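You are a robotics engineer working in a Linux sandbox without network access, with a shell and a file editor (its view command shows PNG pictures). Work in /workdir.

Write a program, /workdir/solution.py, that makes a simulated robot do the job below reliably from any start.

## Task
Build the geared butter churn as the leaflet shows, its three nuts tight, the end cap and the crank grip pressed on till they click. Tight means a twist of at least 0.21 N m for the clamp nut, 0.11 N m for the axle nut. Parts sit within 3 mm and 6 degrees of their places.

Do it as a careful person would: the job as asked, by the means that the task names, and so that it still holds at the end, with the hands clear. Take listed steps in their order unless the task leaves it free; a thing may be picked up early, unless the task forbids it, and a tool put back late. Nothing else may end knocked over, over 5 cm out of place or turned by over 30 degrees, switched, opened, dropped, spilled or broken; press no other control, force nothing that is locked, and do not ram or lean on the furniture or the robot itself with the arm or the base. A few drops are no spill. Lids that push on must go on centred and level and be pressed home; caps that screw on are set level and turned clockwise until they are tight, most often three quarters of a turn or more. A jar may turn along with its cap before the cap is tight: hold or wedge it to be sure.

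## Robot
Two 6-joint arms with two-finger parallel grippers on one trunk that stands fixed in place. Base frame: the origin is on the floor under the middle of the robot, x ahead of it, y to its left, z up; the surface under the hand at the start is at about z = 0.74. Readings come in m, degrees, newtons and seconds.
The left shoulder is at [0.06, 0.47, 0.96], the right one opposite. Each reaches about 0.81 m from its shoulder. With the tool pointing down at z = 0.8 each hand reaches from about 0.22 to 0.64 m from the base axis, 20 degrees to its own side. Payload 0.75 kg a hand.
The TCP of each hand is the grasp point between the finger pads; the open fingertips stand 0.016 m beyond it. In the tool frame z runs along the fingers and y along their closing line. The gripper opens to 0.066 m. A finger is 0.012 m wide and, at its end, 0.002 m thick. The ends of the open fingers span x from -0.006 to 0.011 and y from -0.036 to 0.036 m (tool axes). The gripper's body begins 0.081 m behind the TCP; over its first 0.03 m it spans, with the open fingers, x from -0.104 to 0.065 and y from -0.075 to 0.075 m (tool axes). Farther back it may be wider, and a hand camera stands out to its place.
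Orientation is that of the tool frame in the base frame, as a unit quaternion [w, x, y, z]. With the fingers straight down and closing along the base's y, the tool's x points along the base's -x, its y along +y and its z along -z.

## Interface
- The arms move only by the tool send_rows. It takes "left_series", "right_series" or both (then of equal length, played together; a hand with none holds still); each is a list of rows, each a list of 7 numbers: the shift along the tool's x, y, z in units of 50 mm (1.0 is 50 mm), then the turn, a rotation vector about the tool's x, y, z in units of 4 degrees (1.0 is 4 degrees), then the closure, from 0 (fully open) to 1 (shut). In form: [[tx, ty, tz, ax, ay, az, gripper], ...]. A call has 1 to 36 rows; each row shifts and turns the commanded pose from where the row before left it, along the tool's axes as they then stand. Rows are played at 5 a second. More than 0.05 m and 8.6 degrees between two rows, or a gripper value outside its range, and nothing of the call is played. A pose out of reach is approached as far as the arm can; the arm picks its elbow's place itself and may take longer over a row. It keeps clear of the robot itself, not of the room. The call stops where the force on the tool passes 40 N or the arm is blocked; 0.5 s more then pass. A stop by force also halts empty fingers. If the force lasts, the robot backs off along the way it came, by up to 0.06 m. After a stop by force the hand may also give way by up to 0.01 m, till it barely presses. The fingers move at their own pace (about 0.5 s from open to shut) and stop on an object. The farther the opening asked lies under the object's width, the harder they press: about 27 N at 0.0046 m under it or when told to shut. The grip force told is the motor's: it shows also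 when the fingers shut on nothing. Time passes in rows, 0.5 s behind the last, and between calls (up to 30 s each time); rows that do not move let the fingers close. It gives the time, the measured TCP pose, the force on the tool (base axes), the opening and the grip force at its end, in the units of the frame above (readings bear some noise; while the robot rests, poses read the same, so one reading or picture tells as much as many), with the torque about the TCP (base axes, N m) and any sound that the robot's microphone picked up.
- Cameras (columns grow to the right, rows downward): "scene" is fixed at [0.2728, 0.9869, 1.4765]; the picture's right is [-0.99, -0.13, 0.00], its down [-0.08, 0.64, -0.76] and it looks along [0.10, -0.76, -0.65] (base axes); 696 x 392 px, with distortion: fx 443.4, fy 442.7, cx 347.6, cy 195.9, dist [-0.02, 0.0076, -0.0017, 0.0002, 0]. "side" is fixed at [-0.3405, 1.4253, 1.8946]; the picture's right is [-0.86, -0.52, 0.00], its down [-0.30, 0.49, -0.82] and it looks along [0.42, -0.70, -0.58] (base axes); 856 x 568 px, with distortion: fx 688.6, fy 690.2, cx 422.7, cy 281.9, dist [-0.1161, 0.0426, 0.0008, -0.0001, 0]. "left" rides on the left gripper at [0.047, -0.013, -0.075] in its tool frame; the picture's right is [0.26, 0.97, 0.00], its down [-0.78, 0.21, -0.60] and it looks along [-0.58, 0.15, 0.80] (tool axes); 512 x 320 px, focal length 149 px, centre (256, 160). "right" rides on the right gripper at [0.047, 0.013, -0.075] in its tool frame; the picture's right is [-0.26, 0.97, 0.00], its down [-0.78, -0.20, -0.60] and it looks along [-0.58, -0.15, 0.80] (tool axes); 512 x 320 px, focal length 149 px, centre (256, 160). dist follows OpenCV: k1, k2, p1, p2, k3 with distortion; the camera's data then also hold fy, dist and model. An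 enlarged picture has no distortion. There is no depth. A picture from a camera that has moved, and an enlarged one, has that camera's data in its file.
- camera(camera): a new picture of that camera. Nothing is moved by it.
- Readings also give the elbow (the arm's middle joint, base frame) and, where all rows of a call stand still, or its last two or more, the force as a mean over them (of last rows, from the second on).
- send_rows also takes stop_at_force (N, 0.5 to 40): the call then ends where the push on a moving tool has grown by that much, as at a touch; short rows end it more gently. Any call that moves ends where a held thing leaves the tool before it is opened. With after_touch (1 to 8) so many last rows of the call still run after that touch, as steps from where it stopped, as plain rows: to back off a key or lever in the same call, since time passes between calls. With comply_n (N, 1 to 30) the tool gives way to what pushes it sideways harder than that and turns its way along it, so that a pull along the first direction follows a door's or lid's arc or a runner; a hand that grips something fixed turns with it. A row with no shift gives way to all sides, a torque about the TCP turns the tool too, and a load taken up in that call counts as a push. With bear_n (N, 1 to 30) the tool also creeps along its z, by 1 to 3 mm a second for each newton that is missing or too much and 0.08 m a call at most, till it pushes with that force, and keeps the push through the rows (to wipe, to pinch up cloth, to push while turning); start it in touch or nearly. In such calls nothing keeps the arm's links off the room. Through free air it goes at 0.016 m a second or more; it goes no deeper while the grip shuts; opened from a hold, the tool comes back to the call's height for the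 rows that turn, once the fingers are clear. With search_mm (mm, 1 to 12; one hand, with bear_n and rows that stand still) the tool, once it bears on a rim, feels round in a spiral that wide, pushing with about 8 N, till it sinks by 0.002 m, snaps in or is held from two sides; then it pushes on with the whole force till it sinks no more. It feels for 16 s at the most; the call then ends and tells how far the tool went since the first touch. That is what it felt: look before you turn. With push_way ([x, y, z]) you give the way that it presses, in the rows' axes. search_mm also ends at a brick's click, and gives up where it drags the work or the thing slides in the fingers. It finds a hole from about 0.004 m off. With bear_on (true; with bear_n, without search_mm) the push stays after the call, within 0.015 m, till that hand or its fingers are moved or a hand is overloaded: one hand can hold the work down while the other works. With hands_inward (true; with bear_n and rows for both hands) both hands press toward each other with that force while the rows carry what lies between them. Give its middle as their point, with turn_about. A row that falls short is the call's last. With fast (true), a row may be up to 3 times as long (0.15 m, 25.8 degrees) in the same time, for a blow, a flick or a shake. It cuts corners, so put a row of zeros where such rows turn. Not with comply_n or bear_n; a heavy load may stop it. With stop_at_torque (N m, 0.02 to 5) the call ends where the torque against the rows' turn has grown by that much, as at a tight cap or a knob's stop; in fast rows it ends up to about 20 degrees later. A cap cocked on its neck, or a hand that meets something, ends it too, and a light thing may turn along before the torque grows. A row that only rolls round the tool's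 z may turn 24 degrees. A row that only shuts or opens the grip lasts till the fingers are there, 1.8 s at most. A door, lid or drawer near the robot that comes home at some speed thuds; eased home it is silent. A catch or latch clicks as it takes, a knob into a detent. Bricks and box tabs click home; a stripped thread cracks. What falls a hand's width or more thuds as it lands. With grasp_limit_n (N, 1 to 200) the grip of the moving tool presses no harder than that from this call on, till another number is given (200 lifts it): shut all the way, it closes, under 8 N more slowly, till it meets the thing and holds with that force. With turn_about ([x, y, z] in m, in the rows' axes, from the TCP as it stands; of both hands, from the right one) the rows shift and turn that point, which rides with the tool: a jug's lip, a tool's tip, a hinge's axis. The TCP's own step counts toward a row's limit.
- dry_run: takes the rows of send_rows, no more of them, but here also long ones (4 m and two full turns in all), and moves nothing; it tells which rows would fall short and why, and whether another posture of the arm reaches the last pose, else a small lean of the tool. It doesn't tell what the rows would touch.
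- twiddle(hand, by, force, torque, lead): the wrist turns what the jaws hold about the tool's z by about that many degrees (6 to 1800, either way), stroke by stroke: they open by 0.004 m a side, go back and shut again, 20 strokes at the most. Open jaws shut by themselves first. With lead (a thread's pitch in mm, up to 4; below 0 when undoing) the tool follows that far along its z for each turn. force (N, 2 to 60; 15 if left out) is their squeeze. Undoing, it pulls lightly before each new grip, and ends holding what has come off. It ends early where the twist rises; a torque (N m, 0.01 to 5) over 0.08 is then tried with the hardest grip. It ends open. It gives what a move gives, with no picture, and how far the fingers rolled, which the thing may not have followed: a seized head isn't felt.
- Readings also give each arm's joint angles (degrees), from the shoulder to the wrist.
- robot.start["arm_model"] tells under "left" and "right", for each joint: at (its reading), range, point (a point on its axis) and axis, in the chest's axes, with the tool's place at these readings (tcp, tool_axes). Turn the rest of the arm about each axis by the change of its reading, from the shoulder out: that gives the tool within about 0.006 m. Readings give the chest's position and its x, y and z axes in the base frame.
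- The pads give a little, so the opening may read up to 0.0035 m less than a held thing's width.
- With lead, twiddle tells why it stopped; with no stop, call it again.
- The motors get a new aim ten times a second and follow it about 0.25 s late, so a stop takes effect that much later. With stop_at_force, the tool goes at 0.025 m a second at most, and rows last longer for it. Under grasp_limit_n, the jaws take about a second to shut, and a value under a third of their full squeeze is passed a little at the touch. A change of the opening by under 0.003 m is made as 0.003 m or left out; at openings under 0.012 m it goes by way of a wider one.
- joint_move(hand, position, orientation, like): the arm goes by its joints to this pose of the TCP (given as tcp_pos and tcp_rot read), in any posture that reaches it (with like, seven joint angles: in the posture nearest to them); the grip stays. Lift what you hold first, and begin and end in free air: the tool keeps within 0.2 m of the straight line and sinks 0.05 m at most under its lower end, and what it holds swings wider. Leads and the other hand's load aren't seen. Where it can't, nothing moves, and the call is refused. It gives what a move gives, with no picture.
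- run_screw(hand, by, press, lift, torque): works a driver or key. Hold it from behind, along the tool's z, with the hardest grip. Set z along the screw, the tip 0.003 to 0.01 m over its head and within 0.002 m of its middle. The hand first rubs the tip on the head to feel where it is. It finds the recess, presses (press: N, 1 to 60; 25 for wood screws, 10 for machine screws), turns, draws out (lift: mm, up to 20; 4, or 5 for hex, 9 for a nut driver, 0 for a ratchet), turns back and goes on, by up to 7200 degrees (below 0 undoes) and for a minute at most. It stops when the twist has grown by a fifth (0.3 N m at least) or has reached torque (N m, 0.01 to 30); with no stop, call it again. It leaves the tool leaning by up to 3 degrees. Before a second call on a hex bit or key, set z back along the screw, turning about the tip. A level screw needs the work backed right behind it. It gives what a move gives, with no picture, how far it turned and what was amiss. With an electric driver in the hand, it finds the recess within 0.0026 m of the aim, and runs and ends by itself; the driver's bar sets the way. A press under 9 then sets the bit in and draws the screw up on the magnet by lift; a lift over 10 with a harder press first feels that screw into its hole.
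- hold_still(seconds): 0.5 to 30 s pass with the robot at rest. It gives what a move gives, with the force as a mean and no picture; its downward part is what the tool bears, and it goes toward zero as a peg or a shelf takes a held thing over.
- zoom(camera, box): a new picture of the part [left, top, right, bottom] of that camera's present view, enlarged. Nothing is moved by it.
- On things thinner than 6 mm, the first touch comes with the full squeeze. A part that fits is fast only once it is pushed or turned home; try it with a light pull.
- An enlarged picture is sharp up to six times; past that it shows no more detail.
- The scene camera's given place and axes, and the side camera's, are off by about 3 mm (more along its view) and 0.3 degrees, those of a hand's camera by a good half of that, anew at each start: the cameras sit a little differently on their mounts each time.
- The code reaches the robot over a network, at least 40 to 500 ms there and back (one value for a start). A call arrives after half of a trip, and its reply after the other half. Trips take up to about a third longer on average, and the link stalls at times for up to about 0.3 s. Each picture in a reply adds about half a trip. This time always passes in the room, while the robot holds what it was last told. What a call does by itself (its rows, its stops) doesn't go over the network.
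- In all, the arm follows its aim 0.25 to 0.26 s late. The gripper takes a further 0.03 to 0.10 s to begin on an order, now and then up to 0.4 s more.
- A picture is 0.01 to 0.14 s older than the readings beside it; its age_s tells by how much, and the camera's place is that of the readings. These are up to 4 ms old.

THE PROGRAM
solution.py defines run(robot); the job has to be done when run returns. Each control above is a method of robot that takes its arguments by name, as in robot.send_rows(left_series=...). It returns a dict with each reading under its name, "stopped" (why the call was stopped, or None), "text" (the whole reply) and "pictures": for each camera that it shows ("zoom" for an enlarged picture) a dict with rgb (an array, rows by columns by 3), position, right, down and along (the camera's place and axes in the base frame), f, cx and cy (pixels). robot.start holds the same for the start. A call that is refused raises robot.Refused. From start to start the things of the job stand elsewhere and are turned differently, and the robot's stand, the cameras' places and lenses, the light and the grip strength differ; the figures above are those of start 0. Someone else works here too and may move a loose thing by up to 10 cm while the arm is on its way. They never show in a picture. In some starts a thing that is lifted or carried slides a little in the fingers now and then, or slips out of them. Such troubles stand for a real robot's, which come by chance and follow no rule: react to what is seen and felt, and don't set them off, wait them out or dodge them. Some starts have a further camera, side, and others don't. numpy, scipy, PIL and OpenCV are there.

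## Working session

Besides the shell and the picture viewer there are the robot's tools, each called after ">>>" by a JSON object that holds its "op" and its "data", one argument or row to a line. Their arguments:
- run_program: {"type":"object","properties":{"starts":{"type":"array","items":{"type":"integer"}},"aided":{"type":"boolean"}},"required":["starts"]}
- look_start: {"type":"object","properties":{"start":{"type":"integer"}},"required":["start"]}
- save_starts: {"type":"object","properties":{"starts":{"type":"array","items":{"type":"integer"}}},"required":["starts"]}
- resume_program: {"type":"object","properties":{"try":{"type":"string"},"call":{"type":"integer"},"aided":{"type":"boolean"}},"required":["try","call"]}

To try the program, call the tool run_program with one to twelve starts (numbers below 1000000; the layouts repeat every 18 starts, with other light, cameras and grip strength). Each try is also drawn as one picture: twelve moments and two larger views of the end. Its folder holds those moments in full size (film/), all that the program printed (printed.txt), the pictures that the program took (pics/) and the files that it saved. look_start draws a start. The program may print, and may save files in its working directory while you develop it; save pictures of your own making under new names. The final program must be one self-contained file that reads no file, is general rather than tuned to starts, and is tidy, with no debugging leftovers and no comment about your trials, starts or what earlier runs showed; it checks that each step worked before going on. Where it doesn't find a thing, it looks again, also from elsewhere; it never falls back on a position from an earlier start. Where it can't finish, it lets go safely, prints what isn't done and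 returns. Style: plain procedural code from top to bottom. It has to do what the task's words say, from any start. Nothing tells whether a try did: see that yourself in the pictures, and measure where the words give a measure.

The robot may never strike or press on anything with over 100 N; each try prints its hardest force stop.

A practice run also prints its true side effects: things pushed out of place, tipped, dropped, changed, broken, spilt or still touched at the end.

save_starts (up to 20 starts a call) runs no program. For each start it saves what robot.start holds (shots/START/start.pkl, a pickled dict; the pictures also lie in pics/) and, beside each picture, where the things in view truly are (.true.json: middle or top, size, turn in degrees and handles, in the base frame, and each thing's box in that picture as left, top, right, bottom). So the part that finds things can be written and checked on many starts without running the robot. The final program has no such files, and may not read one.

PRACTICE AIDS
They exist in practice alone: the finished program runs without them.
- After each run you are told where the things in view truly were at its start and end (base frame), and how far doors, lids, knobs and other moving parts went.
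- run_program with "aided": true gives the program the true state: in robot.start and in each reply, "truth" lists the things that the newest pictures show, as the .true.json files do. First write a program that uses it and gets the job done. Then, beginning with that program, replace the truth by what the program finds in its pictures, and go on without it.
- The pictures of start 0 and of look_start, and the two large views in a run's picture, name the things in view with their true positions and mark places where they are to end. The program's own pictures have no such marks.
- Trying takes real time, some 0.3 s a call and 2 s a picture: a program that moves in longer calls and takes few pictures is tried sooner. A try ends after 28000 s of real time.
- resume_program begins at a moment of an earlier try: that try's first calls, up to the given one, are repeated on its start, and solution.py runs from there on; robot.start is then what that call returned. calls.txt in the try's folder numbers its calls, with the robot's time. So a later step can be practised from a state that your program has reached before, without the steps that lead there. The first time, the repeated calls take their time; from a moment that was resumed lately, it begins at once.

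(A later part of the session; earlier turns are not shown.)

```bash
cd /workdir && cat src/f_look.py src/g_find.py
```

```text
# ---------------------------------------------------------------- looking

LENS = {}
LEAST_MATCH = {"jar": 0.22, "gear plate": 0.35}
FLOOR = spread_of(0.12, 0.15)


def eye_of(camera):
    return camera + " camera" if camera in HANDS else camera


def snapshot(robot, camera, box=None):
    if box is None:
        raw = robot.camera(camera=camera)["pictures"][camera]
    else:
        raw = robot.zoom(camera=camera, box=[float(v) for v in box])["pictures"]["zoom"]
    return dict(as_picture(raw), camera=camera, T=world(eye_of(camera)))


def close_up(robot, camera, points, margin):
    """An enlarged picture of the points with so many metres around them."""
    lens = dict(LENS[camera], T=world(eye_of(camera)))
    size = np.array(lens["rgb"].shape[1::-1], float)
    uv = np.clip(project(lens, points), 0, size)
    border = margin * lens["f"] / norm(points.mean(0) - lens["T"][:3, 3]) + 3
    half = size / 2 * np.clip(((np.ptp(uv, axis=0) + 2 * border) / size).max(), 1 / 6, 1)
    middle = np.clip((uv.min(0) + uv.max(0)) / 2, half, size - half)
    return snapshot(robot, camera, np.r_[middle - half, middle + half] if half[0] < 0.45 * size[0] else None)


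def cover_for(name, camera, without=()):
    """All the triangles that may stand between the camera and the thing."""
    tris = [carry(world(other), SHAPES[kind(other)]["tris"]) for other in known_things(without) if other != name]
    if camera in HANDS:
        tris.append(carry(world(camera), fingers_shape(ARM[camera]["opening"] - 0.6 * MM)["tris"] * (1.04, 1, 1) + (0, 0, 0.5 * MM)))
    return np.concatenate(tris + [NOTHING])


def examine(name, pics, extra=0.0):
    """Fit the thing where it is believed to be. The pictures are from one camera that hasn't moved since."""
    camera = pics[0]["camera"]
    for pic in pics:
        pic["T"] = world(eye_of(camera))
    return fit(SHAPES[kind(name)], world(name), pics, doubt_between(name, eye_of(camera)) + extra, cover_for(name, camera))


def convincing(name, found):
    return found["match"] > LEAST_MATCH.get(name, 0.42) and found["seen"] > 60


def observe(name, pics, jump=None):
    """Learn the thing's place from the pictures. jump: the covariance of a shift that it may have had unseen."""
    found = examine(name, pics)
    if jump is not None:
        axes = np.kron(np.eye(2), world(PARENT[name])[:3, :3])
        farther = examine(name, pics, axes @ jump @ axes.T)
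        if convincing(name, farther) and farther["match"] > found["worth"] + 0.06:
            loosen(name, jump)
            found = farther
    if convincing(name, found):
        learn(name, eye_of(pics[0]["camera"]), found, FLOOR)
    return convincing(name, found)


def picture_of(robot, camera, name, jump=None):
    spread = doubt_between(name, eye_of(camera)) + (0 if jump is None else jump)
    return close_up(robot, camera, carry(world(name), CLOUDS[kind(name)]), 2.2 * np.sqrt(np.linalg.eigvalsh(spread[:3, :3]).max()))


def look(robot, camera, name, jump=None):
    return observe(name, [picture_of(robot, camera, name, jump)], jump)


def calibrate_camera(robot, hand):
    """Learn from the fingers' outline how the camera sits on the hand."""
    for opening in (0.024, FULL_OPENING):
        set_opening(robot, hand, opening)
        pics = [snapshot(robot, hand), snapshot(robot, hand, (164, 80, 348, 195))]
        found = fit(fingers_shape(ARM[hand]["opening"]), world(hand), pics[::-1], doubt_between(hand, eye_of(hand)))
        if found["match"] > 0.4:
            learn(hand, eye_of(hand), found, spread_of(0.15, 0.3))
            ARM[hand]["calibrated"] = True


def begin(start):
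    for table in (PARENT, POSE, ARM, LENS):
        table.clear()
    DOUBT[:] = 0
    for name in PARTS + ("leaflet",):
        put(name, None, np.eye(4), 0)
        forget(name)
    for camera, raw in start["pictures"].items():
        LENS[camera] = as_picture(raw)
        if camera not in HANDS:
            put(camera, None, LENS[camera]["T"], spread_of(3, 0.3, rise=6, R=LENS[camera]["T"][:3, :3]))
    chest = frame(np.array(start["chest axes"]).T, start["chest position"])
    for hand in HANDS:
        shoulder = chest @ shift(0.06, 0.47 * SIDE[hand])
        q = angles(inverse(shoulder) @ read_pose(start, hand))
        ARM[hand] = {"shoulder": shoulder, "joints": q, "errors": np.zeros(6), "aim": q, "bias": np.zeros(6),
                     "closure": 0.0, "opening": start[hand + "_gripper_width"], "calibrated": False}
        put(hand + " shoulder", None, shoulder, spread_of(8, 0.3))
        put(hand + " flange", hand + " shoulder", chain(q)[0], np.diag(np.radians([1.5, 1, 1, 3.5, 2.2, 2.6]) ** 2))
        put(hand, hand + " flange", np.eye(4), FLEX)
        mount = about_z(-14.86 * SIDE[hand]) @ about_y(-36.66) @ about_z(90)
        put(eye_of(hand), hand, frame(mount, (0.047, -0.0126 * SIDE[hand], -0.075)), spread_of(2, 0.25))


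# ---------------------------------------------------------------- finding things

CELL = 3 * MM
GROUND = np.stack(np.meshgrid(np.arange(0.18, 0.9, CELL), np.arange(-0.66, 0.8, CELL), [TABLE], indexing="ij"), -1)[:, :, 0]

# For each kind: its colour, and the height and the inner and outer radius of the patch that it makes from above (mm).
PATCHES = {
    "stand": (BLUE, 14, 0, 66),
    "gear plate": (BLUE, 11, 0, 50),
    "seal ring": (ORANGE, 8, 43, 52),
    "large gear": (RED, 8, 0, 34),
    "paddle": (WOOD, 35, 0, 34),
    "bush": (GREEN, 11, 0, 12),
    "end cap": (RED, 8, 0, 8),
    "clamp nut": (BRASS, 11, 0, 14),
    "crank grip": (WOOD, 11, 0, 14),
    "axle nut": (BLACK, 11, 0, 12),
    "small gear": (WHITE, 6, 0, 18),
    "jar": (GLASS, 50, 0, 48),
}


def ramp(values, low, high):
    return np.clip((values - low) / (high - low), 0, 1).astype(np.float32)


def blotted(pic, tris):
    """The pixels that the triangles cover."""
    mask = np.zeros(pic["rgb"].shape[:2], np.uint8)
    tris = tris[((tris - pic["T"][:3, 3]) @ pic["T"][:3, 2]).min(1) > 0.003]
    for corners in np.clip(project(pic, tris.reshape(-1, 3)), -5000, 5000).reshape(-1, 3, 2):
        cv2.fillConvexPoly(mask, np.round(corners).astype(np.int32), 1)
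    return mask


def from_above(pic, image, height=0.0):
    """The image laid out over the table at this height; zero where the picture doesn't reach."""
    points = GROUND.reshape(-1, 3) + UP * height
    return (sample(image, project(pic, points)).T * in_view(pic, points)).T.reshape(GROUND.shape[:2] + image.shape[2:])


def tones_of(pic):
    """Brightness, redness and blueness against the table top around each pixel."""
    tones = cv2.transform(np.log(cv2.GaussianBlur(pic["rgb"].astype(np.float32), (0, 0), 0.6) + 14), TONES)
    top = from_above(pic, tones)[20:200, 80:-80].reshape(-1, 3)
    top = np.median(top[top[:, 0] >= np.percentile(top[:, 0], 95) - 0.6], axis=0) if top.any() else tones.mean((0, 1))
    soft = cv2.blur(tones, (5, 5)) - top
    bare = ((np.linalg.norm(soft[:, :, 1:], axis=2) < 0.1) & (soft[:, :, 0] > -0.6)).astype(np.float32)[:, :, None]
    spread = [cv2.blur(cv2.blur(image, (71, 71)), (71, 71)) for image in ((tones - top) * bare, bare.repeat(3, 2))]
    return (tones - top - spread[0] / (spread[1] + 0.02)).astype(np.float32)


def coloured(tones, colour):
    """How much each pixel looks like the colour."""
    bright, tint = tones[..., 0], tones[..., 1:]
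    grey = ramp(np.linalg.norm(tint, axis=-1), 0.45, 0.25)
    if colour == BLACK:
        return ramp(bright, -0.25, -0.55) * ramp(np.linalg.norm(tint - (0, 0.15), axis=-1), 0.55, 0.35)
    if colour == WHITE:
        return ramp(np.abs(bright + 0.02), 0.04, 0.14) * ramp(bright, -0.9, -0.5) * grey
    if colour == GLASS:
        return ramp(-tint[..., 0], -0.02, 0.09) * ramp(bright, -0.5, -0.3) * grey
    size, way = norm(TINTS[colour]), unit(TINTS[colour])
    along, across = tint @ way, np.abs(tint @ (way[::-1] * (1, -1)))
    return ramp(along / size, 0.2, 0.55) * ramp(across / (np.abs(along) + 0.15), 0.5, 0.25) * ramp(along / size, 3, 2)


def ring_mean(image, inner, outer):
    steps = np.arange(-int(outer * MM / CELL) - 1, int(outer * MM / CELL) + 2) * CELL / MM
    radius = np.hypot(*np.meshgrid(steps, steps))
    kernel = ramp(radius, outer + 1.5, outer - 1.5) * (radius >= inner)
    return cv2.filter2D(image, -1, kernel / kernel.sum(), borderType=cv2.BORDER_CONSTANT)


def hints(pic, tones, free, name):
    """The likeliest few (score, point) for a patch like the part's on the table, among the free pixels."""
    colour, height, inner, outer = PATCHES[name]
    bare = ramp(np.linalg.norm(tones[..., 1:], axis=-1), 0.2, 0.1) * ramp(tones[..., 0], -0.6, -0.35)
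    own = coloured(tones, colour)
    patch, around, bare = np.moveaxis(from_above(pic, np.dstack([own * free, own, bare]), height * MM), 2, 0)
    rim = (1.25 * outer + 6, 1.25 * outer + 20)
    score = (ring_mean(patch, inner, outer) - ring_mean(around, *rim)) * ramp(ring_mean(bare, *rim), 0.1, 0.7)
    found = []
    while len(found) < 4 and score.max() > 0.15:
        best = np.unravel_index(np.argmax(score), score.shape)
        found.append((float(score[best]), GROUND[best] + UP * height * MM))
        score[np.linalg.norm(GROUND - GROUND[best], axis=2) < (outer + 12) * MM] = 0
    return found


def on_table(part, pose):
    """The pose with the part's lowest point on the table."""
    return raised(pose, TABLE - carry(pose, CLOUDS[kind(part)])[:, 2].min())


def postures(part, point):
    """Poses of the part around the point: those that it is laid out in, and those that it may fall into."""
    name = kind(part)
    yaws = {"stand": range(-80, 100, 20), "gear plate": range(0, 360, 20), "paddle": range(0, 90, 22)}.get(name, (0,))
    erect = [about_z(heading(POSE[part][:3, 0]) + yaw) for yaw in yaws]
    lying = [about_z(yaw) @ about_y(87 if name == "crank grip" else 90) @ about_z(45) for yaw in range(0, 360, 20)]
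    fallen = [R @ about_x(180) for R in erect] * (name != "paddle") + lying * bool(RADIUS[name] < 1.2 * HEIGHT[name])
    groups = (lying + erect, fallen[:1]) if name == "crank grip" else (erect, fallen * (name != "stand"))
    return [[on_table(name, frame(R, point - R[:, 2] * HEIGHT[name] * (0.25 if name == "paddle" else 0.5))) for R in group] for group in groups]


def pin_scores(pic):
    """For each tooth's turn of the large gear, how much its face lacks red where the pin would then show."""
    pose = world("large gear")
    eye = carry(inverse(pose), pic["T"][:3, 3])
    pin = np.array([(x, CRANK + y, z) for x, y in circle(1.5, 6) for z in range(13, 27, 2)]) * MM
    points = np.concatenate([pin @ about_z(k * 360 / 28).T for k in range(28)])
    behind = eye + (points - eye) * (eye[2] - 8 * MM) / (eye[2] - points[:, 2:])
    cover = cover_for("large gear", pic["camera"])
    free = cv2.erode(1 - blotted(pic, cover[carry(inverse(pose), cover)[:, :, 2].max(1) > 9 * MM]), np.ones((9, 9)))
    points = carry(pose, points)
    uv = project(pic, points)
    usable = sample(free, uv) * in_view(pic, points) * (np.hypot(behind[:, 0], behind[:, 1]) < 31.5 * MM)
    redness = np.log(cv2.GaussianBlur(pic["rgb"].astype(np.float32), (0, 0), 1.5) + 14) @ TONES[1].astype(np.float32)
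    width = int(0.011 * pic["f"] / norm(eye)) | 1
    around = sample(cv2.dilate(redness, np.ones((width, width))), uv)
    return (usable * (ramp(1 - sample(redness, uv) / np.maximum(around, 0.3), 0.2, 0.55) - 0.15)).reshape(28, -1).mean(1)


def bore_scores(pic):
    """For each tooth's turn of the small gear, how well its square bore fits."""
    shape, cover = SHAPES["small gear"], cover_for("small gear", pic["camera"])
    bore = dict(shape, strength=1.0 * (np.abs(shape["edges"][:, 0, :2]).max(1) < 4 * MM))
    poses = [world("small gear") @ standing(0, 0, 0, yaw) for yaw in (0, 30, 60)]
    return [refine(bore, pose, [pic], spread_of(0.3, 0.3), pose, cover, (2, 1.5))["worth"] for pose in poses]


TELLTALES = {"large gear": (pin_scores, 360 / 28), "small gear": (bore_scores, 30)}


def tell_apart(gear, pic):
    """A gear turned by a tooth looks the same but for one feature. Go by that feature, and say whether it is plain."""
    pic["T"], (scores_of, tooth) = world(eye_of(pic["camera"])), TELLTALES[gear]
    scores = scores_of(pic)
    best = int(np.argmax(scores)) * (max(scores) > scores[0] + 0.1)
    POSE[gear] = POSE[gear] @ standing(0, 0, 0, best * tooth)
    return scores[best] > 0.3


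LEANERS = ("gear plate", "seal ring", "large gear", "paddle")
LEANING = spread_of(0, 6, 0, 4)


def identify(robot, camera, part, point):
    """Take a close look at a hint, and learn the part's pose if it is there, with all that sits on it.
    A wide part may rest askew on a small one."""
    name, eye, last = kind(part), eye_of(camera), POSE[part]
    shape = joined(*[placed(SHAPES[kind(other)], inverse(last) @ world(other)) for other in PARTS if part in lineage(other)])
    usual, fallen = postures(part, point)
    loose = spread_of(60, 1.5 if name == "crank grip" else 0.05, 9, 0.5 if name == "crank grip" else 0.1)
    put(part, None, usual[0], loose)
    ray, slack = unit(point - world(eye)[:3, 3]), (1.5 + 0.2 * PATCHES[name][3]) * MM
    sighted = np.kron(np.diag([1, 0]), np.eye(3) - np.outer(ray, ray)) / slack ** 2
    spread = np.linalg.inv(np.linalg.inv(doubt_between(part, eye)) + sighted)
    pic = close_up(robot, camera, np.concatenate([carry(pose, shape["edges"][:, 0]) for pose in usual]), 2 * slack)
    cover, fits = cover_for(part, camera, [part]), []
    for poses, penalty in ((usual, 0), (fallen, 0.1)):
        if not any(found["match"] > 0.7 for _, _, found in fits):
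            found = [fit(shape, pose, [pic], spread, cover, 1 + (len(poses) < 3)) for pose in poses]
            fits += [(f["worth"] - penalty, pose, f) for f, pose in zip(found, poses)]
    worth, POSE[part], found = max(fits, key=lambda f: f[0])
    least = 0.3 if part == "jar" else 0.5
    if least / 2 < worth < least and kind(part) in LEANERS:
        loosen(part, LEANING)
        found = fit(shape, POSE[part], [pic], spread + LEANING, cover)
        worth = found["worth"] - 0.05
    if worth < least or found["seen"] < 60:
        POSE[part] = last
        forget(part)
        return False
    learn(part, eye, found, FLOOR)
    if part in TELLTALES:
        tell_apart(part, pic)
    return True


def find_leaflet(pic, tones):
    """The easel faces the robot, and its board is the one large field of fine print."""
    bright = tones[:, :, 0]
    contrast = np.sqrt(np.maximum(cv2.blur(bright ** 2, (9, 9)) - cv2.blur(bright, (9, 9)) ** 2, 0))
    busy = ramp(contrast, 0.05, 0.15) * ramp(cv2.dilate(bright, np.ones((9, 9))), -0.4, -0.15)
    u, v = np.meshgrid(np.linspace(-1.25, 1.25, 11), np.linspace(-1.25, 1.25, 9))
    points = np.stack([210 * u, 75 * v - 18, 131 * v + 134], -1).reshape(-1, 3) * MM
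    reach = np.maximum(np.abs(u), np.abs(v)).ravel()
    weights = (reach < 0.95) / (reach < 0.95).sum() - (reach > 1.2) / (reach > 1.2).sum()
    poses = [standing(x, y, TABLE, yaw) for x in np.arange(0.55, 1.0, 0.03) for y in np.arange(-0.6, 0.61, 0.03) for yaw in range(-120, -55, 10)]
    spots = np.concatenate([carry(pose, points) for pose in poses])
    scores = (sample(busy, project(pic, spots)) * in_view(pic, spots)).reshape(len(poses), -1) @ weights
    eye = eye_of(pic["camera"])
    put("leaflet", None, poses[np.argmax(scores)], spread_of(20, 0.05, 5, 0.5))
    found = examine("leaflet", [pic])
    if scores.max() > 0.25 and found["match"] > 0.5:
        learn("leaflet", eye, found, spread_of(3, 1))
    else:
        forget("leaflet")


def missing():
    return sorted((part for part in PARTS if part in LOST), key=lambda part: list(PATCHES).index(kind(part)))


def scan(robot, camera):
    """Look through the camera for all that hasn't been found."""
    pic = snapshot(robot, camera)
    tones = tones_of(pic)
    if "leaflet" in LOST:
        find_leaflet(pic, tones)
    for part in missing():
        pic["T"] = world(eye_of(camera))
        free = 1 - cv2.dilate(blotted(pic, cover_for(part, camera)), np.ones((5, 5))).astype(np.float32)
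        last = carry(world(part), (0, 0, PATCHES[kind(part)][1] * MM))
        points = [last] * bool(part == "stand" and last[2] > TABLE and in_view(pic, last)[0])
        any(identify(robot, camera, part, point) for point in points + [point for _, point in hints(pic, tones, free, kind(part))])


STATIONS = (("left", 0.34, 0.33), ("right", 0.34, -0.12), ("left", 0.36, 0.08), ("left", 0.34, 0.6), ("right", 0.34, -0.38),
            ("left", 0.5, 0.38), ("right", 0.48, -0.1), ("left", 0.24, 0.2), ("right", 0.3, 0.1), ("left", 0.48, 0.15))


def visit(robot, hand, x, y):
    """Hold the hand's camera high over a place, and square it with the things that are known there."""
    make_way(robot, hand)
    yaw = heading((x, y) - ARM[hand]["shoulder"][:2, 3]) / 2
    travel(robot, hand, frame(about_z(yaw) @ about_y(-20) @ DOWN, (x, y, 1.06)))
    if not ARM[hand]["calibrated"]:
        calibrate_camera(robot, hand)
    if not held_by(hand):
        set_opening(robot, hand, FULL_OPENING)
    lens = dict(LENS[hand], T=world(eye_of(hand)))
    ranked = sorted((name for name in known_things(HANDS) if name in PARTS), key=lambda name: list(PATCHES).index(kind(name)))
    for name in ranked:
        spot = world(name)[:3, 3]
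        if in_view(lens, spot, 25)[0] and project(lens, spot)[0, 1] < 175 and norm(spot - lens["T"][:3, 3]) < 0.62:
            look(robot, hand, name)


def search(robot, least=0):
    """Look from one place after another till everything is found, and from so many places at least."""
    for count, (hand, x, y) in enumerate(STATIONS):
        for camera in LENS:
            if missing() and camera not in HANDS:
                scan(robot, camera)
        if not missing() and count >= least:
            return
        visit(robot, hand, x, y)
        scan(robot, hand)
    if missing():
        raise Unseen(f"the {missing()[0]} isn't to be seen")
```

```bash
cd /workdir && cat src/i_handle.py src/d_belief.py
```

```text
# ---------------------------------------------------------------- taking and setting down

ON_TABLE = spread_of(3, 0.05, 3, 0.1)
NUDGED = spread_of(6, 0.05, 8, 0.1)
GRIPPED = np.diag(np.r_[np.array([0.7, 1.0, 0.7]) * MM, np.radians([1.5, 1.5, 3])] ** 2)
SLID = np.diag(np.r_[np.array([3, 1, 4]) * MM, np.radians([4, 7, 4])] ** 2)


def hand_over(name, parent, spread):
    """The thing stays where it is, but rides with another parent from now on."""
    H = np.kron(np.eye(2), world(parent)[:3, :3].T) @ sway_between(name, parent)
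    pose, rows = inverse(world(parent)) @ world(name), H @ DOUBT
    put(name, parent, pose, 0)
    DOUBT[SLOT[name]] = rows
    DOUBT[:, SLOT[name]] = rows.T
    DOUBT[SLOT[name], SLOT[name]] = rows @ H.T + spread


def expect(robot, hand, part, jump, complaint):
    """Look at the part where it should be. If it isn't there, it counts as lost."""
    if not look(robot, hand, part, jump):
        forget(part)
        raise Setback(f"the {part} {complaint}")


def gripping(hand, part):
    return ARM[hand]["opening"] > min(0.5 * HOLDS[kind(part)][1], 6) * MM


def see_held(robot, hand, part):
    """See how the part lies in the fingers. Says whether it is seen there."""
    if not gripping(hand, part):
        raise Setback(f"the {part} isn't in the fingers")
    return look(robot, hand, part, SLID) or look(robot, hand, part, 4 * SLID)


def expect_held(robot, hand, part):
    if not see_held(robot, hand, part):
        raise Setback(f"the {part} isn't in the fingers as it should be")


def lift(robot, hand, height):
    move(robot, hand, line(hand, world(hand), raised(world(hand), height), 0.01))


def take(robot, hand, part, hold):
    """Pick the part up with the tool at this pose in its axes."""
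    make_way(robot, hand)
    set_opening(robot, hand, FULL_OPENING if RADIUS[kind(part)] < 0.04 else 0.045, grasp_limit_n=200)
    travel(robot, hand, raised(world(part) @ hold, HOVER))
    planned = world(part)
    expect(robot, hand, part, NUDGED, "isn't where it was")
    if part in TELLTALES:
        tell_apart(part, picture_of(robot, hand, part))
    change = gap(planned, world(part))
    if norm(change[:3]) > 0.02 or np.degrees(norm(change[3:])) > 20:
        raise Setback(f"the {part} lies otherwise than it seemed")
    settle(robot, hand, raised(world(part) @ hold, 0.024), 2.5 * MM)
    look(robot, hand, part)
    set_opening(robot, hand, open_for(part))
    settle(robot, hand, raised(world(part) @ hold, 0.008), 1.0 * MM)
    settle(robot, hand, world(part) @ hold, 0.8 * MM)
    set_opening(robot, hand, 0)
    hand_over(part, hand, GRIPPED)
    lift(robot, hand, 0.02)
    expect_held(robot, hand, part)


def tool_for(part, pose):
    return pose @ inverse(POSE[part])


def release(robot, hand, height=0.03):
    set_opening(robot, hand, ARM[hand]["opening"] + 0.012)
    play(robot, hand, line(hand, world(hand), raised(world(hand), height), 0.008), False)


def set_down(robot, hand, part, place):
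    """Rest the held part on the table at this pose."""
    travel(robot, hand, tool_for(part, raised(place, 0.02)))
    see_held(robot, hand, part)
    settle(robot, hand, tool_for(part, raised(place, 0.006)), 3 * MM)
    for depth in np.arange(0.002, 0.03, 0.003):
        goal = tool_for(part, raised(place, -depth))
        play(robot, hand, line(hand, world(hand), goal, 0.004)[-1:], False)
        if world(hand)[2, 3] - goal[2, 3] > 0.0035:
            break
    there = world(part)
    play(robot, hand, [ARM[hand]["joints"]], False)
    release(robot, hand, 0.03 + max(HEIGHT[kind(part)] - HOLDS[kind(part)][0] * MM - 0.015, 0))
    there = frame(swing(there[:3, 2], place[:3, 2]) @ there[:3, :3], there[:3, 3])
    put(part, None, on_table(part, there), ON_TABLE if upright(part) else spread_of(4, 3, 5, 1))
    expect(robot, hand, part, NUDGED, "isn't where it was set down")


def relocate(robot, part, track=()):
    """Move the part to a better place on the table, off the stand's track. Says whether there is a way to."""
    plan = plan_move(part, track)
    if plan:
        _, hand, hold, place = plan
        if PARENT[part] != hand:
            take(robot, hand, part, hold)
        set_down(robot, hand, part, place)
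    return bool(plan)


# ---------------------------------------------------------------- bringing the stand within reach

def drag(robot, rod, way, track, tool):
    """Grip a rod and pull the stand along its track. The command leads the hand by what the load needs."""
    hand, hold = "left", inverse(track[0]) @ tool
    make_way(robot, hand)
    set_opening(robot, hand, 0.045, grasp_limit_n=200)
    travel(robot, hand, raised(world("stand") @ hold, 0.11))
    expect(robot, hand, "stand", NUDGED, "isn't where it was")
    if norm(gap(track[0], world("stand"))[:3]) > 0.02:
        raise Setback("the stand has been moved")
    for height in (0.07, 0.025, 0):
        settle(robot, hand, raised(world("stand") @ hold, height), 2 * MM)
        look(robot, hand, "stand")
    set_opening(robot, hand, 0)
    if ARM[hand]["opening"] < 0.004:
        release(robot, hand, 0.11)
        raise Setback("the fingers missed the stand's rod")
    start, first, lead = world(hand), world("stand"), np.zeros(6)
    along, distance = about_z(way)[:, 0], norm(rods_of(track[-1])[rod] - rods_of(track[0])[rod])
    for _ in range(int(distance / 0.006) + 12):
        done = (world(hand) - start)[:3, 3] @ along
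        if done > distance - 0.004 or ARM[hand]["opening"] < 0.004:
            break
        goal = within_reach(hand, shift(*along * min(done + 0.014, distance)) @ start)
        if play(robot, hand, [goal + lead], False)["stopped"]:
            break
        lead = np.clip(lead + 0.5 * (goal - ARM[hand]["joints"]), -12, 12)
    play(robot, hand, [ARM[hand]["joints"]], False)
    moved = (world(hand) - start)[:3, 3]
    put("stand", None, trailed(first, rod, heading(moved), norm(moved[:2])), spread_of(6, 0.05, 6, 0.1))
    set_opening(robot, hand, 0.045)
    play(robot, hand, line(hand, world(hand), raised(world(hand), 0.12), 0.012), False)
    expect(robot, hand, "stand", spread_of(15, 0.05, 12, 0.1), "isn't where it was pulled to")


def bring_stand(robot):
    """Clear the stand's way and pull it to where the left hand reaches both rods from straight above."""
    for _ in range(4):
        plan = plan_drag()
        if plan is None:
            raise Setback("the stand can't be brought within reach")
        _, rod, way, track, blockers, tool = plan
        for part in blockers + [part for part in hemmed_in(track[-1]) if part not in blockers]:
            relocate(robot, part, track)
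        if tool is None:
            return
        if not in_the_way(track, rod):
            drag(robot, rod, way, track, tool)
    raise Setback("the stand hasn't come within reach")


# ---------------------------------------------------------------- the arms' geometry (degrees, from the shoulder)

HANDS = ("left", "right")
SIDE = {"left": 1, "right": -1}
UPPER_ARM, FOREARM, HAND_LENGTH = np.array([0.05955, 0, 0.3]), 0.3, 0.2
LOWEST = np.array([-120, -90, 36, -100, 15, -168])
HIGHEST = np.array([120, 70.3, 170, 100, 122, 168])


def chain(q):
    """The tool's pose, and each joint's axis with a point on it."""
    upper = about_z(q[0]) @ about_y(q[1])
    fore = upper @ about_y(q[2])
    rolled = fore @ about_z(q[3])
    tool = rolled @ about_y(q[4]) @ about_z(q[5])
    elbow = upper @ UPPER_ARM
    wrist = elbow + fore[:, 2] * FOREARM
    axes = np.array([UP, upper[:, 1], upper[:, 1], fore[:, 2], rolled[:, 1], tool[:, 2]])
    return frame(tool, wrist + tool[:, 2] * HAND_LENGTH), axes, np.array([0 * UP, 0 * UP, elbow, wrist, wrist, wrist])


def angles(T):
    """The joint angles for a tool pose, elbow up; the arm stretches toward a pose that is too far."""
    wrist, upper = T[:3, 3] - HAND_LENGTH * T[:3, 2], norm(UPPER_ARM)
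    bend = np.arccos(np.clip((wrist @ wrist - upper ** 2 - FOREARM ** 2) / (2 * upper * FOREARM), -1, 1))
    lean = np.arctan2(norm(wrist[:2]), wrist[2]) - np.arctan2(FOREARM * np.sin(bend), upper + FOREARM * np.cos(bend))
    kink = np.arctan2(UPPER_ARM[0], UPPER_ARM[2])
    M = (about_z(heading(wrist)) @ about_y(np.degrees(lean + bend))).T @ T[:3, :3]
    return np.degrees([np.arctan2(wrist[1], wrist[0]), lean - kink, bend + kink,
                       np.arctan2(M[1, 2], M[0, 2]), np.arccos(np.clip(M[2, 2], -1, 1)), np.arctan2(M[2, 1], -M[2, 0])])


def allowed(q):
    return bool((q > LOWEST).all() and (q < HIGHEST).all())


# ---------------------------------------------------------------- what the robot believes
# Arms, cameras and parts form one tree of frames. Each frame has six unknowns (for a flange, the errors of the
# joint readings), all share one covariance, and every fitted picture is a Kalman update of them all.

PARTS = ("stand", "jar", "paddle", "seal ring", "gear plate", "clamp nut 1", "clamp nut 2", "bush", "small gear",
         "end cap", "large gear", "axle nut", "crank grip")
FRAMES = PARTS + ("leaflet", "scene", "side") + tuple(h + k for h in HANDS for k in (" shoulder", " flange", "", " camera"))
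SLOT = {name: slice(6 * k, 6 * k + 6) for k, name in enumerate(FRAMES)}
DOUBT = np.zeros((6 * len(FRAMES),) * 2)
PARENT, POSE, ARM, LOST = {}, {}, {}, set()
FLEX = spread_of(1.0, 0.25)


def kind(part):
    return part.rstrip(" 12")


def put(name, parent, pose, spread):
    """Believe afresh that the frame has this pose in its parent's axes (None: the base frame)."""
    PARENT[name], POSE[name] = parent, pose
    DOUBT[SLOT[name]] = DOUBT[:, SLOT[name]] = 0
    DOUBT[SLOT[name], SLOT[name]] = spread
    LOST.discard(name)


def forget(name):
    put(name, None, world(name), 0)
    LOST.add(name)


def loosen(name, spread):
    DOUBT[SLOT[name], SLOT[name]] += spread


def world(name):
    return np.eye(4) if name is None else world(PARENT[name]) @ POSE[name]


def lineage(name):
    return [] if name is None else [name] + lineage(PARENT[name])


def set_joints(hand, q):
    """Take new joint readings. The flex that was seen in one posture fades as the arm leaves it."""
    arm = ARM[hand]
    kept = np.exp(-norm(q - arm["joints"]) / 70)
    DOUBT[SLOT[hand]] *= kept
    DOUBT[:, SLOT[hand]] *= kept
    loosen(hand, FLEX * (1 - kept ** 2))
    POSE[hand] = nudge(np.eye(4), kept * gap(np.eye(4), POSE[hand]))
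    arm["joints"] = q
    POSE[hand + " flange"] = chain(q + arm["errors"])[0]


def joints_for(hand, T):
    """What the joints will read when the tool truly has this pose."""
    return angles(inverse(world(hand + " shoulder")) @ T @ inverse(POSE[hand])) - ARM[hand]["errors"]


def sway(name, point):
    """How the unknowns move a point that rides with the frame, and turn it."""
    H = np.zeros((6, len(DOUBT)))
    for link in lineage(name):
        above = world(PARENT[link])
        if link.endswith("flange"):
            arm = ARM[link.split()[0]]
            _, axes, points = chain(arm["joints"] + arm["errors"])
            axes = axes @ above[:3, :3].T
            H[:, SLOT[link]] = np.c_[np.cross(axes, point - carry(above, points)), axes].T
        else:
            axes = above[:3, :3].T
            H[:, SLOT[link]] = np.block([[axes, 0 * axes], [np.cross(axes, point - carry(above, POSE[link][:3, 3])), axes]]).T
    return H


def sway_between(name, other):
    point = world(name)[:3, 3]
    return sway(name, point) - sway(other, point)


def doubt_between(name, other):
    H = sway_between(name, other)
    return H @ DOUBT @ H.T + spread_of(0.02, 0.01)


def learn(name, camera, found, floor):
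    """Update the belief with a fit that was made from it. floor: the covariance that no picture can beat."""
    H, before = sway_between(name, camera), doubt_between(name, camera)
    damping = np.linalg.inv(np.eye(6) + found["information"] @ floor)
    blend = np.linalg.inv(np.eye(6) + damping @ found["information"] @ before) @ damping
    trusted = before @ blend @ (np.linalg.inv(before) + found["information"]) @ gap(world(name), found["pose"])
    seen = inverse(world(camera)) @ nudge(world(name), trusted)
    gain = DOUBT @ H.T @ np.linalg.inv(before)
    for _ in range(3):
        step = gain @ gap(world(name), world(camera) @ seen)
        for link in POSE:
            if link.endswith("flange"):
                arm = ARM[link.split()[0]]
                arm["errors"] = arm["errors"] + np.degrees(step[SLOT[link]])
                POSE[link] = chain(arm["joints"] + arm["errors"])[0]
            else:
                POSE[link] = nudge(POSE[link], step[SLOT[link]])
    shrunk = DOUBT - DOUBT @ H.T @ blend @ found["information"] @ H @ DOUBT
    DOUBT[:] = (shrunk + shrunk.T) / 2
```

```bash
cd /workdir && cat src/j_mount.py
```

```text
# ---------------------------------------------------------------- fitting parts together

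SEATED = spread_of(0.7, 0.4, 2, 0.5)
SPUN = spread_of(0.02, 0.02, 3)
STIFFNESS = np.array([0.75, 4.3, 4.3, 0.18, 0.65, 0.18])
TRIES = ((0, 0, 0), (0, 0, 1), (1, 0, -1), (-1, 0, 2), (0, 1, -2), (0, -1, 3), (1.4, 1.4, -3), (-1.4, -1.4, 4), (1.4, -1.4, -4), (-1.4, 1.4, 5))
WRIGGLES = {"jar": 2, "seal ring": 2, "gear plate": 0.7, "paddle": 8, "large gear": 6}
LANDMARKS = {"paddle": ("stand",), "seal ring": ("stand",), "gear plate": ("paddle",), "clamp nut": ("gear plate",),
             "bush": ("paddle",), "small gear": ("bush", "gear plate"), "end cap": ("small gear", "gear plate"),
             "large gear": ("clamp nut 1", "clamp nut 2", "small gear"), "axle nut": ("large gear",),
             "crank grip": ("gear plate",)}


def fetch(robot, part):
    """Get the part into the left hand, by way of better places if need be. Gives the yaw planned for it on its seat."""
    for count in range(4):
        plan = plan_mount(part, 90 if count > 1 else 38 if part == "jar" else 20)
        if plan and (plan[0] < 4 or count > 1) or not relocate(robot, part):
            break
    plan = plan or plan_mount(part)
    if not plan:
        raise Setback(f"the {part} can't be taken in a way that lets it be fitted")
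    take(robot, "left", part, plan[1])
    return plan[2]


def over_seat(part, seat, height):
    """The tool's pose that holds the part so many mm over its seat."""
    return tool_for(part, world(SEATS[part][0]) @ seat @ shift(z=height * MM))


def off_seat(part):
    """Where the part is from its seat, in mm."""
    return (inverse(world(SEATS[part][0])) @ world(part))[:3, 3] / MM - SEATS[part][1]


def height_over(part):
    return off_seat(part)[2]


def seat_under(part):
    return seat_of(part, heading((inverse(world(SEATS[part][0])) @ world(part))[:3, 0]))


def see_crank(robot):
    """The large gear spins freely, so see how it stands now. Says whether its pin is seen."""
    loosen("large gear", SPUN)
    return look(robot, "left", "large gear") and tell_apart("large gear", picture_of(robot, "left", "large gear"))


def find_crank(robot):
    for side in (0, 100, -100, 160):
        hover_over(robot, "large gear", side)
        look(robot, "left", "gear plate")
        if see_crank(robot):
            return
    raise Setback("the large gear's pin isn't seen")


def look_over(robot, part):
    """See the held part and what it is to go on. Says whether any of that is seen."""
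    expect_held(robot, "left", part)
    if part == "axle nut":
        loosen("large gear", SPUN)
    seen = [look(robot, "left", name) for name in LANDMARKS.get(kind(part), ())]
    return any(seen + [see_crank(robot) if part == "crank grip" else look(robot, "left", SEATS[part][0])])


def meshing(yaw):
    """The large gear's yaw on the plate, near the given one, that puts its teeth into the small gear's gaps."""
    small = heading((inverse(world("gear plate")) @ world("small gear"))[:3, 0])
    return yaw + wrap(-90 + 180 / 28 - (small - 90) * 12 / 28 - yaw, 360 / 28)


def bear(robot, poses, point, force):
    """Take the left tool through the poses while it pushes straight down at the point, which rides with it."""
    tool, axes, points = chain(ARM["left"]["joints"] + ARM["left"]["errors"])
    lead = np.cross(axes, carry(tool, point) - points) @ (-force * UP) / STIFFNESS
    return play(robot, "left", [within_reach("left", T) + lead for T in poses], False)["stopped"]


def relax(robot, hand):
    play(robot, hand, [ARM[hand]["joints"]], False)


def wriggle(robot, part, seat, force):
    """Push the held part down and twist it to and fro. Gives how far it sank."""
    height, twist = height_over(part), WRIGGLES.get(part, 14)
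    poses = [over_seat(part, seat @ frame(about_z(twist * k)), height - 0.5) for k in (0, 0.5, 1, 0.5, 0, -0.5, -1, -0.5, 0)]
    bear(robot, poses, POSE[part][:3, 3], force)
    return height - height_over(part)


def lower(robot, part, seat, top):
    """Let the held part down from this height as far as it goes."""
    _, _, _, entry, rest = SEATS[part]
    for aim in np.r_[np.arange(top - 2, rest - 1, -5), rest - 2.5]:
        if aim < height_over(part) and play(robot, "left", glide("left", over_seat(part, seat, aim), POSE[part][:3, 3]), False)["stopped"]:
            return
        if height_over(part) > max(aim + 4, rest + 1) and wriggle(robot, part, seat, 6) < 1.2:
            if height_over(part) > entry - 3 or height_over(part) < rest + 1.5 or wriggle(robot, part, seat, 11) < 1.2:
                return


def insert(robot, part, yaw):
    """Bring the held part over its seat and lower it there. Where it catches, lift it, look and try a little aside."""
    _, _, clear, entry, rest = SEATS[part]
    seat = seat_of(part, yaw)
    above = over_seat(part, seat, clear + 20)
    travel(robot, "left", shift(*unit(above[:3, 0] * (-1, -1, 0)) * (0.02 if RADIUS[kind(part)] < 0.04 else 0)) @ above)
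    if not look_over(robot, part):
        forget("stand")
        raise Setback(f"the place for the {part} isn't seen")
    settle(robot, "left", over_seat(part, seat, clear + 12), 1.5 * MM, POSE[part][:3, 3])
    height = entry
    for x, y, twist in TRIES:
        look_over(robot, part)
        seat = seat_of(part, {"small gear": yaw + 9 * twist, "large gear": meshing(yaw) + 1.4 * twist}.get(part, yaw))
        seat = shift(x * MM, y * MM) @ seat if height > entry - 6 else seat
        settle(robot, "left", over_seat(part, seat, height + 4), 0.6 * MM, POSE[part][:3, 3])
        lower(robot, part, seat, height)
        height = height_over(part)
        if height < rest + 2:
            return
        if part in ("small gear", "large gear"):
            loosen("paddle", SPUN)
        play(robot, "left", glide("left", raised(world("left"), 0.005)), False)
    raise Setback(f"the {part} doesn't go on")


def let_go(robot, part):
    """Leave the held part on its seat, and see how it sits."""
    relax(robot, "left")
    put(part, SEATS[part][0], raised(seat_under(part), SEATS[part][4] * MM), SEATED)
    release(robot, "left")
    inspect(robot, part)


def hover_over(robot, part, side=0):
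    top = carry(world(part), (0, 0, HEIGHT[kind(part)]))
    yaw, height = heading(top - ARM["left"]["shoulder"][:3, 3]) + side, max(top[2] + 0.06, 0.97)
    rise(robot, "left", height)
    set_opening(robot, "left", FULL_OPENING)
    travel(robot, "left", frame(about_z(yaw) @ DOWN, np.r_[top[:2] - about_z(yaw)[:2, 0] * 0.015, height]))


def inspect(robot, part):
    """Look at a part on the churn, from other sides too if need be. If it isn't seen there, it counts as lost."""
    jump = spread_of(1.5, 3, 5, 3)
    if look(robot, "left", part, jump):
        return
    for side in (0, 80, -80, 0):
        hover_over(robot, part, side)
        loosen("stand", NUDGED)
        if not any([look(robot, "left", name) for name in ("stand", "gear plate") if name != part and "stand" in lineage(name)]):
            forget("stand")
            search(robot)
        elif look(robot, "left", part, jump) or look(robot, "left", part, 9 * jump):
            return
    forget(part)


def on_seat(part):
    """Whether the part is on its seat, or for a nut at least on its thread."""
    off = off_seat(part)
    return PARENT[part] == SEATS[part][0] and norm(off[:2]) < 2.4 and -2.8 < off[2] < SEATS[part][4] + 2.4 \
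        and angle_between(POSE[part][:3, 2], UP) < (10 if "nut" in part else 4.5)


def confirm(part):
    if not on_seat(part):
        raise Setback(f"the {part} doesn't sit as it should")


def mount(robot, part):
    if not on_seat(part):
        insert(robot, part, fetch(robot, part))
        let_go(robot, part)
        confirm(part)


# ---------------------------------------------------------------- pressing on

CLICKED = set()


def clicked(part, since):
    if any("snap" in sound or "click" in sound for sound in HEARD[since:]):
        CLICKED.add(part)
    return part in CLICKED


def press_with_fingertips(robot, part):
    """Shut the fingers and push on the part's top, harder and harder till it clicks."""
    since, tip = len(HEARD), np.array([3.6, 0, 16]) * MM
    R = about_z(heading(-world("left")[:3, 0])) @ DOWN

    def touching(height):
        return frame(R, carry(world(part), (0, 0, HEIGHT[part] + height)) - R @ tip)

    travel(robot, "left", touching(0.03))
    look(robot, "left", part, spread_of(1.5, 2, 2, 1))
    set_opening(robot, "left", 0)
    settle(robot, "left", touching(0.005), 0.6 * MM, tip)
    play(robot, "left", glide("left", touching(-0.002), tip), False)
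    for force in (8, 13, 18, 23, 27, 31, 35, 38):
        sunk = (touching(0) - world("left"))[2, 3]
        if clicked(part, since) or sunk > 0.007 or bear(robot, [touching(-sunk)] * 2, tip, force):
            break
    clicked(part, since)
    relax(robot, "left")
    play(robot, "left", line("left", world("left"), raised(world("left"), 0.035), 0.008), False)
    set_opening(robot, "left", 0.04)
    inspect(robot, part)


def press_on(robot, part):
    if not on_seat(part):
        CLICKED.discard(part)
        if part == "crank grip":
            find_crank(robot)
        yaw, since = fetch(robot, part), len(HEARD)
        insert(robot, part, yaw)
        for force in (8, 11, 14, 17):
            if not clicked(part, since) and height_over(part) > -2:
                bear(robot, [over_seat(part, seat_under(part), 0)] * 2, POSE[part][:3, 3], force)
        clicked(part, since)
        let_go(robot, part)
        confirm(part)
    if part not in CLICKED:
        press_with_fingertips(robot, part)
        confirm(part)
    if part not in CLICKED:
        hand_over(part, None, SEATED)
        raise Setback(f"the {part} doesn't click, so it has to be set on afresh")
    if part == "end cap":
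        loosen("paddle", 4 * SPUN)
        look(robot, "left", "small gear")


# ---------------------------------------------------------------- screwing

# For each kind of nut: its thread's pitch (mm), the twist at which it is tight (N m), the twist that a degree
# more may add by then, and the squeeze (N) to begin tightening with.
THREADS = {"clamp nut": (1.25, 0.21, 0.03, 30), "axle nut": (1.0, 0.11, 0.08, 17)}
STROKE = 150


def open_around(robot, part):
    set_opening(robot, "left", (HOLDS[kind(part)][1] + 9) * MM)


def on_nut(part, yaw):
    nut = world(PARENT[part]) @ standing(*POSE[part][:3, 3])
    return nut @ tool_on((0, 0, 4 * MM), yaw - heading(nut[:3, 0]), 0, 1.0)


def grip_nut(robot, part, start, squeeze):
    """Open, roll the wrist to its start, centre on the nut and grip it."""
    open_around(robot, part)
    yaw = heading(world(part)[:3, 3] - ARM["left"]["shoulder"][:3, 3]) - start
    if norm((world(part) - world("left"))[:2, 3]) > 0.008:
        travel(robot, "left", raised(on_nut(part, yaw), 0.03))
        look(robot, "left", "gear plate")
    roll(robot, "left", start - ARM["left"]["joints"][5])
    loosen(part, spread_of(0.05, 0.1, 1, 0.5))
    if not look(robot, "left", part, spread_of(1.5, 3, 1, 2)):
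        release(robot, "left")
        inspect(robot, part)
        raise Setback(f"the {part} isn't seen on its thread")
    if (world("left") - on_nut(part, yaw))[2, 3] > 0.012:
        settle(robot, "left", raised(on_nut(part, heading(-world("left")[:3, 0])), 0.012), 1.0 * MM)
        look(robot, "left", part)
    settle(robot, "left", on_nut(part, heading(-world("left")[:3, 0])), 0.8 * MM)
    set_opening(robot, "left", 0, grasp_limit_n=squeeze)


def twist_reading(robot, degrees):
    """Roll the wrist on by so much, and read the twist that it then gives."""
    reply = roll(robot, "left", degrees)
    if reply["stopped"]:
        raise Setback(reply["stopped"])
    return float(np.array(reply["left_torque"]) @ -world("left")[:3, 2])


def idle_twist(robot):
    """What the wrist reads when it turns nothing."""
    roll(robot, "left", -ARM["left"]["joints"][5] / 2)
    return np.mean([twist_reading(robot, 3) for _ in range(9)][1:])


def run_down(robot, part, height, idle):
    """Turn the nut with a light grip till it is so many mm over its seat, or meets the seat.
    Near the seat the turns are short, since fingers that slip far round a nut work it out of their grip."""
    arm, pitch = ARM["left"], THREADS[kind(part)][0]
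    for _ in range(16):
        grip_nut(robot, part, -STROKE, 15)
        width, met = arm["opening"], False
        while not met and arm["joints"][5] < STROKE - 12 and arm["opening"] > width - 1.5 * MM:
            before, free = arm["joints"][5], (height_over(part) - max(height, 2.8)) / pitch * 360
            met = twist_reading(robot, np.clip(free, 23, min(93, STROKE + 12 - before))) > idle + 0.1
            POSE[part] = raised(POSE[part], (before - arm["joints"][5]) / 360 * pitch * MM)
            if height_over(part) < height + 0.1 or met and height_over(part) < 3:
                return
    raise Setback(f"the {part} doesn't run down its thread")


def start_nut(robot, part, height):
    """Put the nut on and run it most of the way down. One clamp nut alone on its seat would lever the plate up."""
    mount(robot, part)
    run_down(robot, part, height, idle_twist(robot))
    release(robot, "left")


def tighten(robot, part):
    """Turn the nut in small steps till the twist, less what the idle wrist reads, is well over what is asked."""
    arm, (_, needed, rise_per_degree, squeeze) = ARM["left"], THREADS[kind(part)]
    mount(robot, part)
    idle = idle_twist(robot)
    run_down(robot, part, -2.5, idle)
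    for count in range(8):
        grip_nut(robot, part, -70, squeeze + 5 * count)
        twists, goal, end = [0.5 * needed] * 2, max(1.4 - 0.08 * count, 1.15) * needed + 0.02, 20
        width = arm["opening"]
        while arm["joints"][5] < end and np.mean(twists[-2:]) < goal and arm["opening"] > width - 1.5 * MM:
            twists.append(twist_reading(robot, np.clip((goal - max(twists[-2:])) / rise_per_degree, 0.8, 7)) - idle)
            end = 140 if np.mean(twists[-4:]) < 0.6 * needed else min(end, arm["joints"][5] + 45)
        relax(robot, "left")
        if np.mean(twists[-2:]) >= goal:
            release(robot, "left")
            inspect(robot, part)
            if on_seat(part) and height_over(part) < 3:
                return
            raise Setback(f"the {part} binds before its seat")
    raise Setback(f"the {part} doesn't get tight")
```

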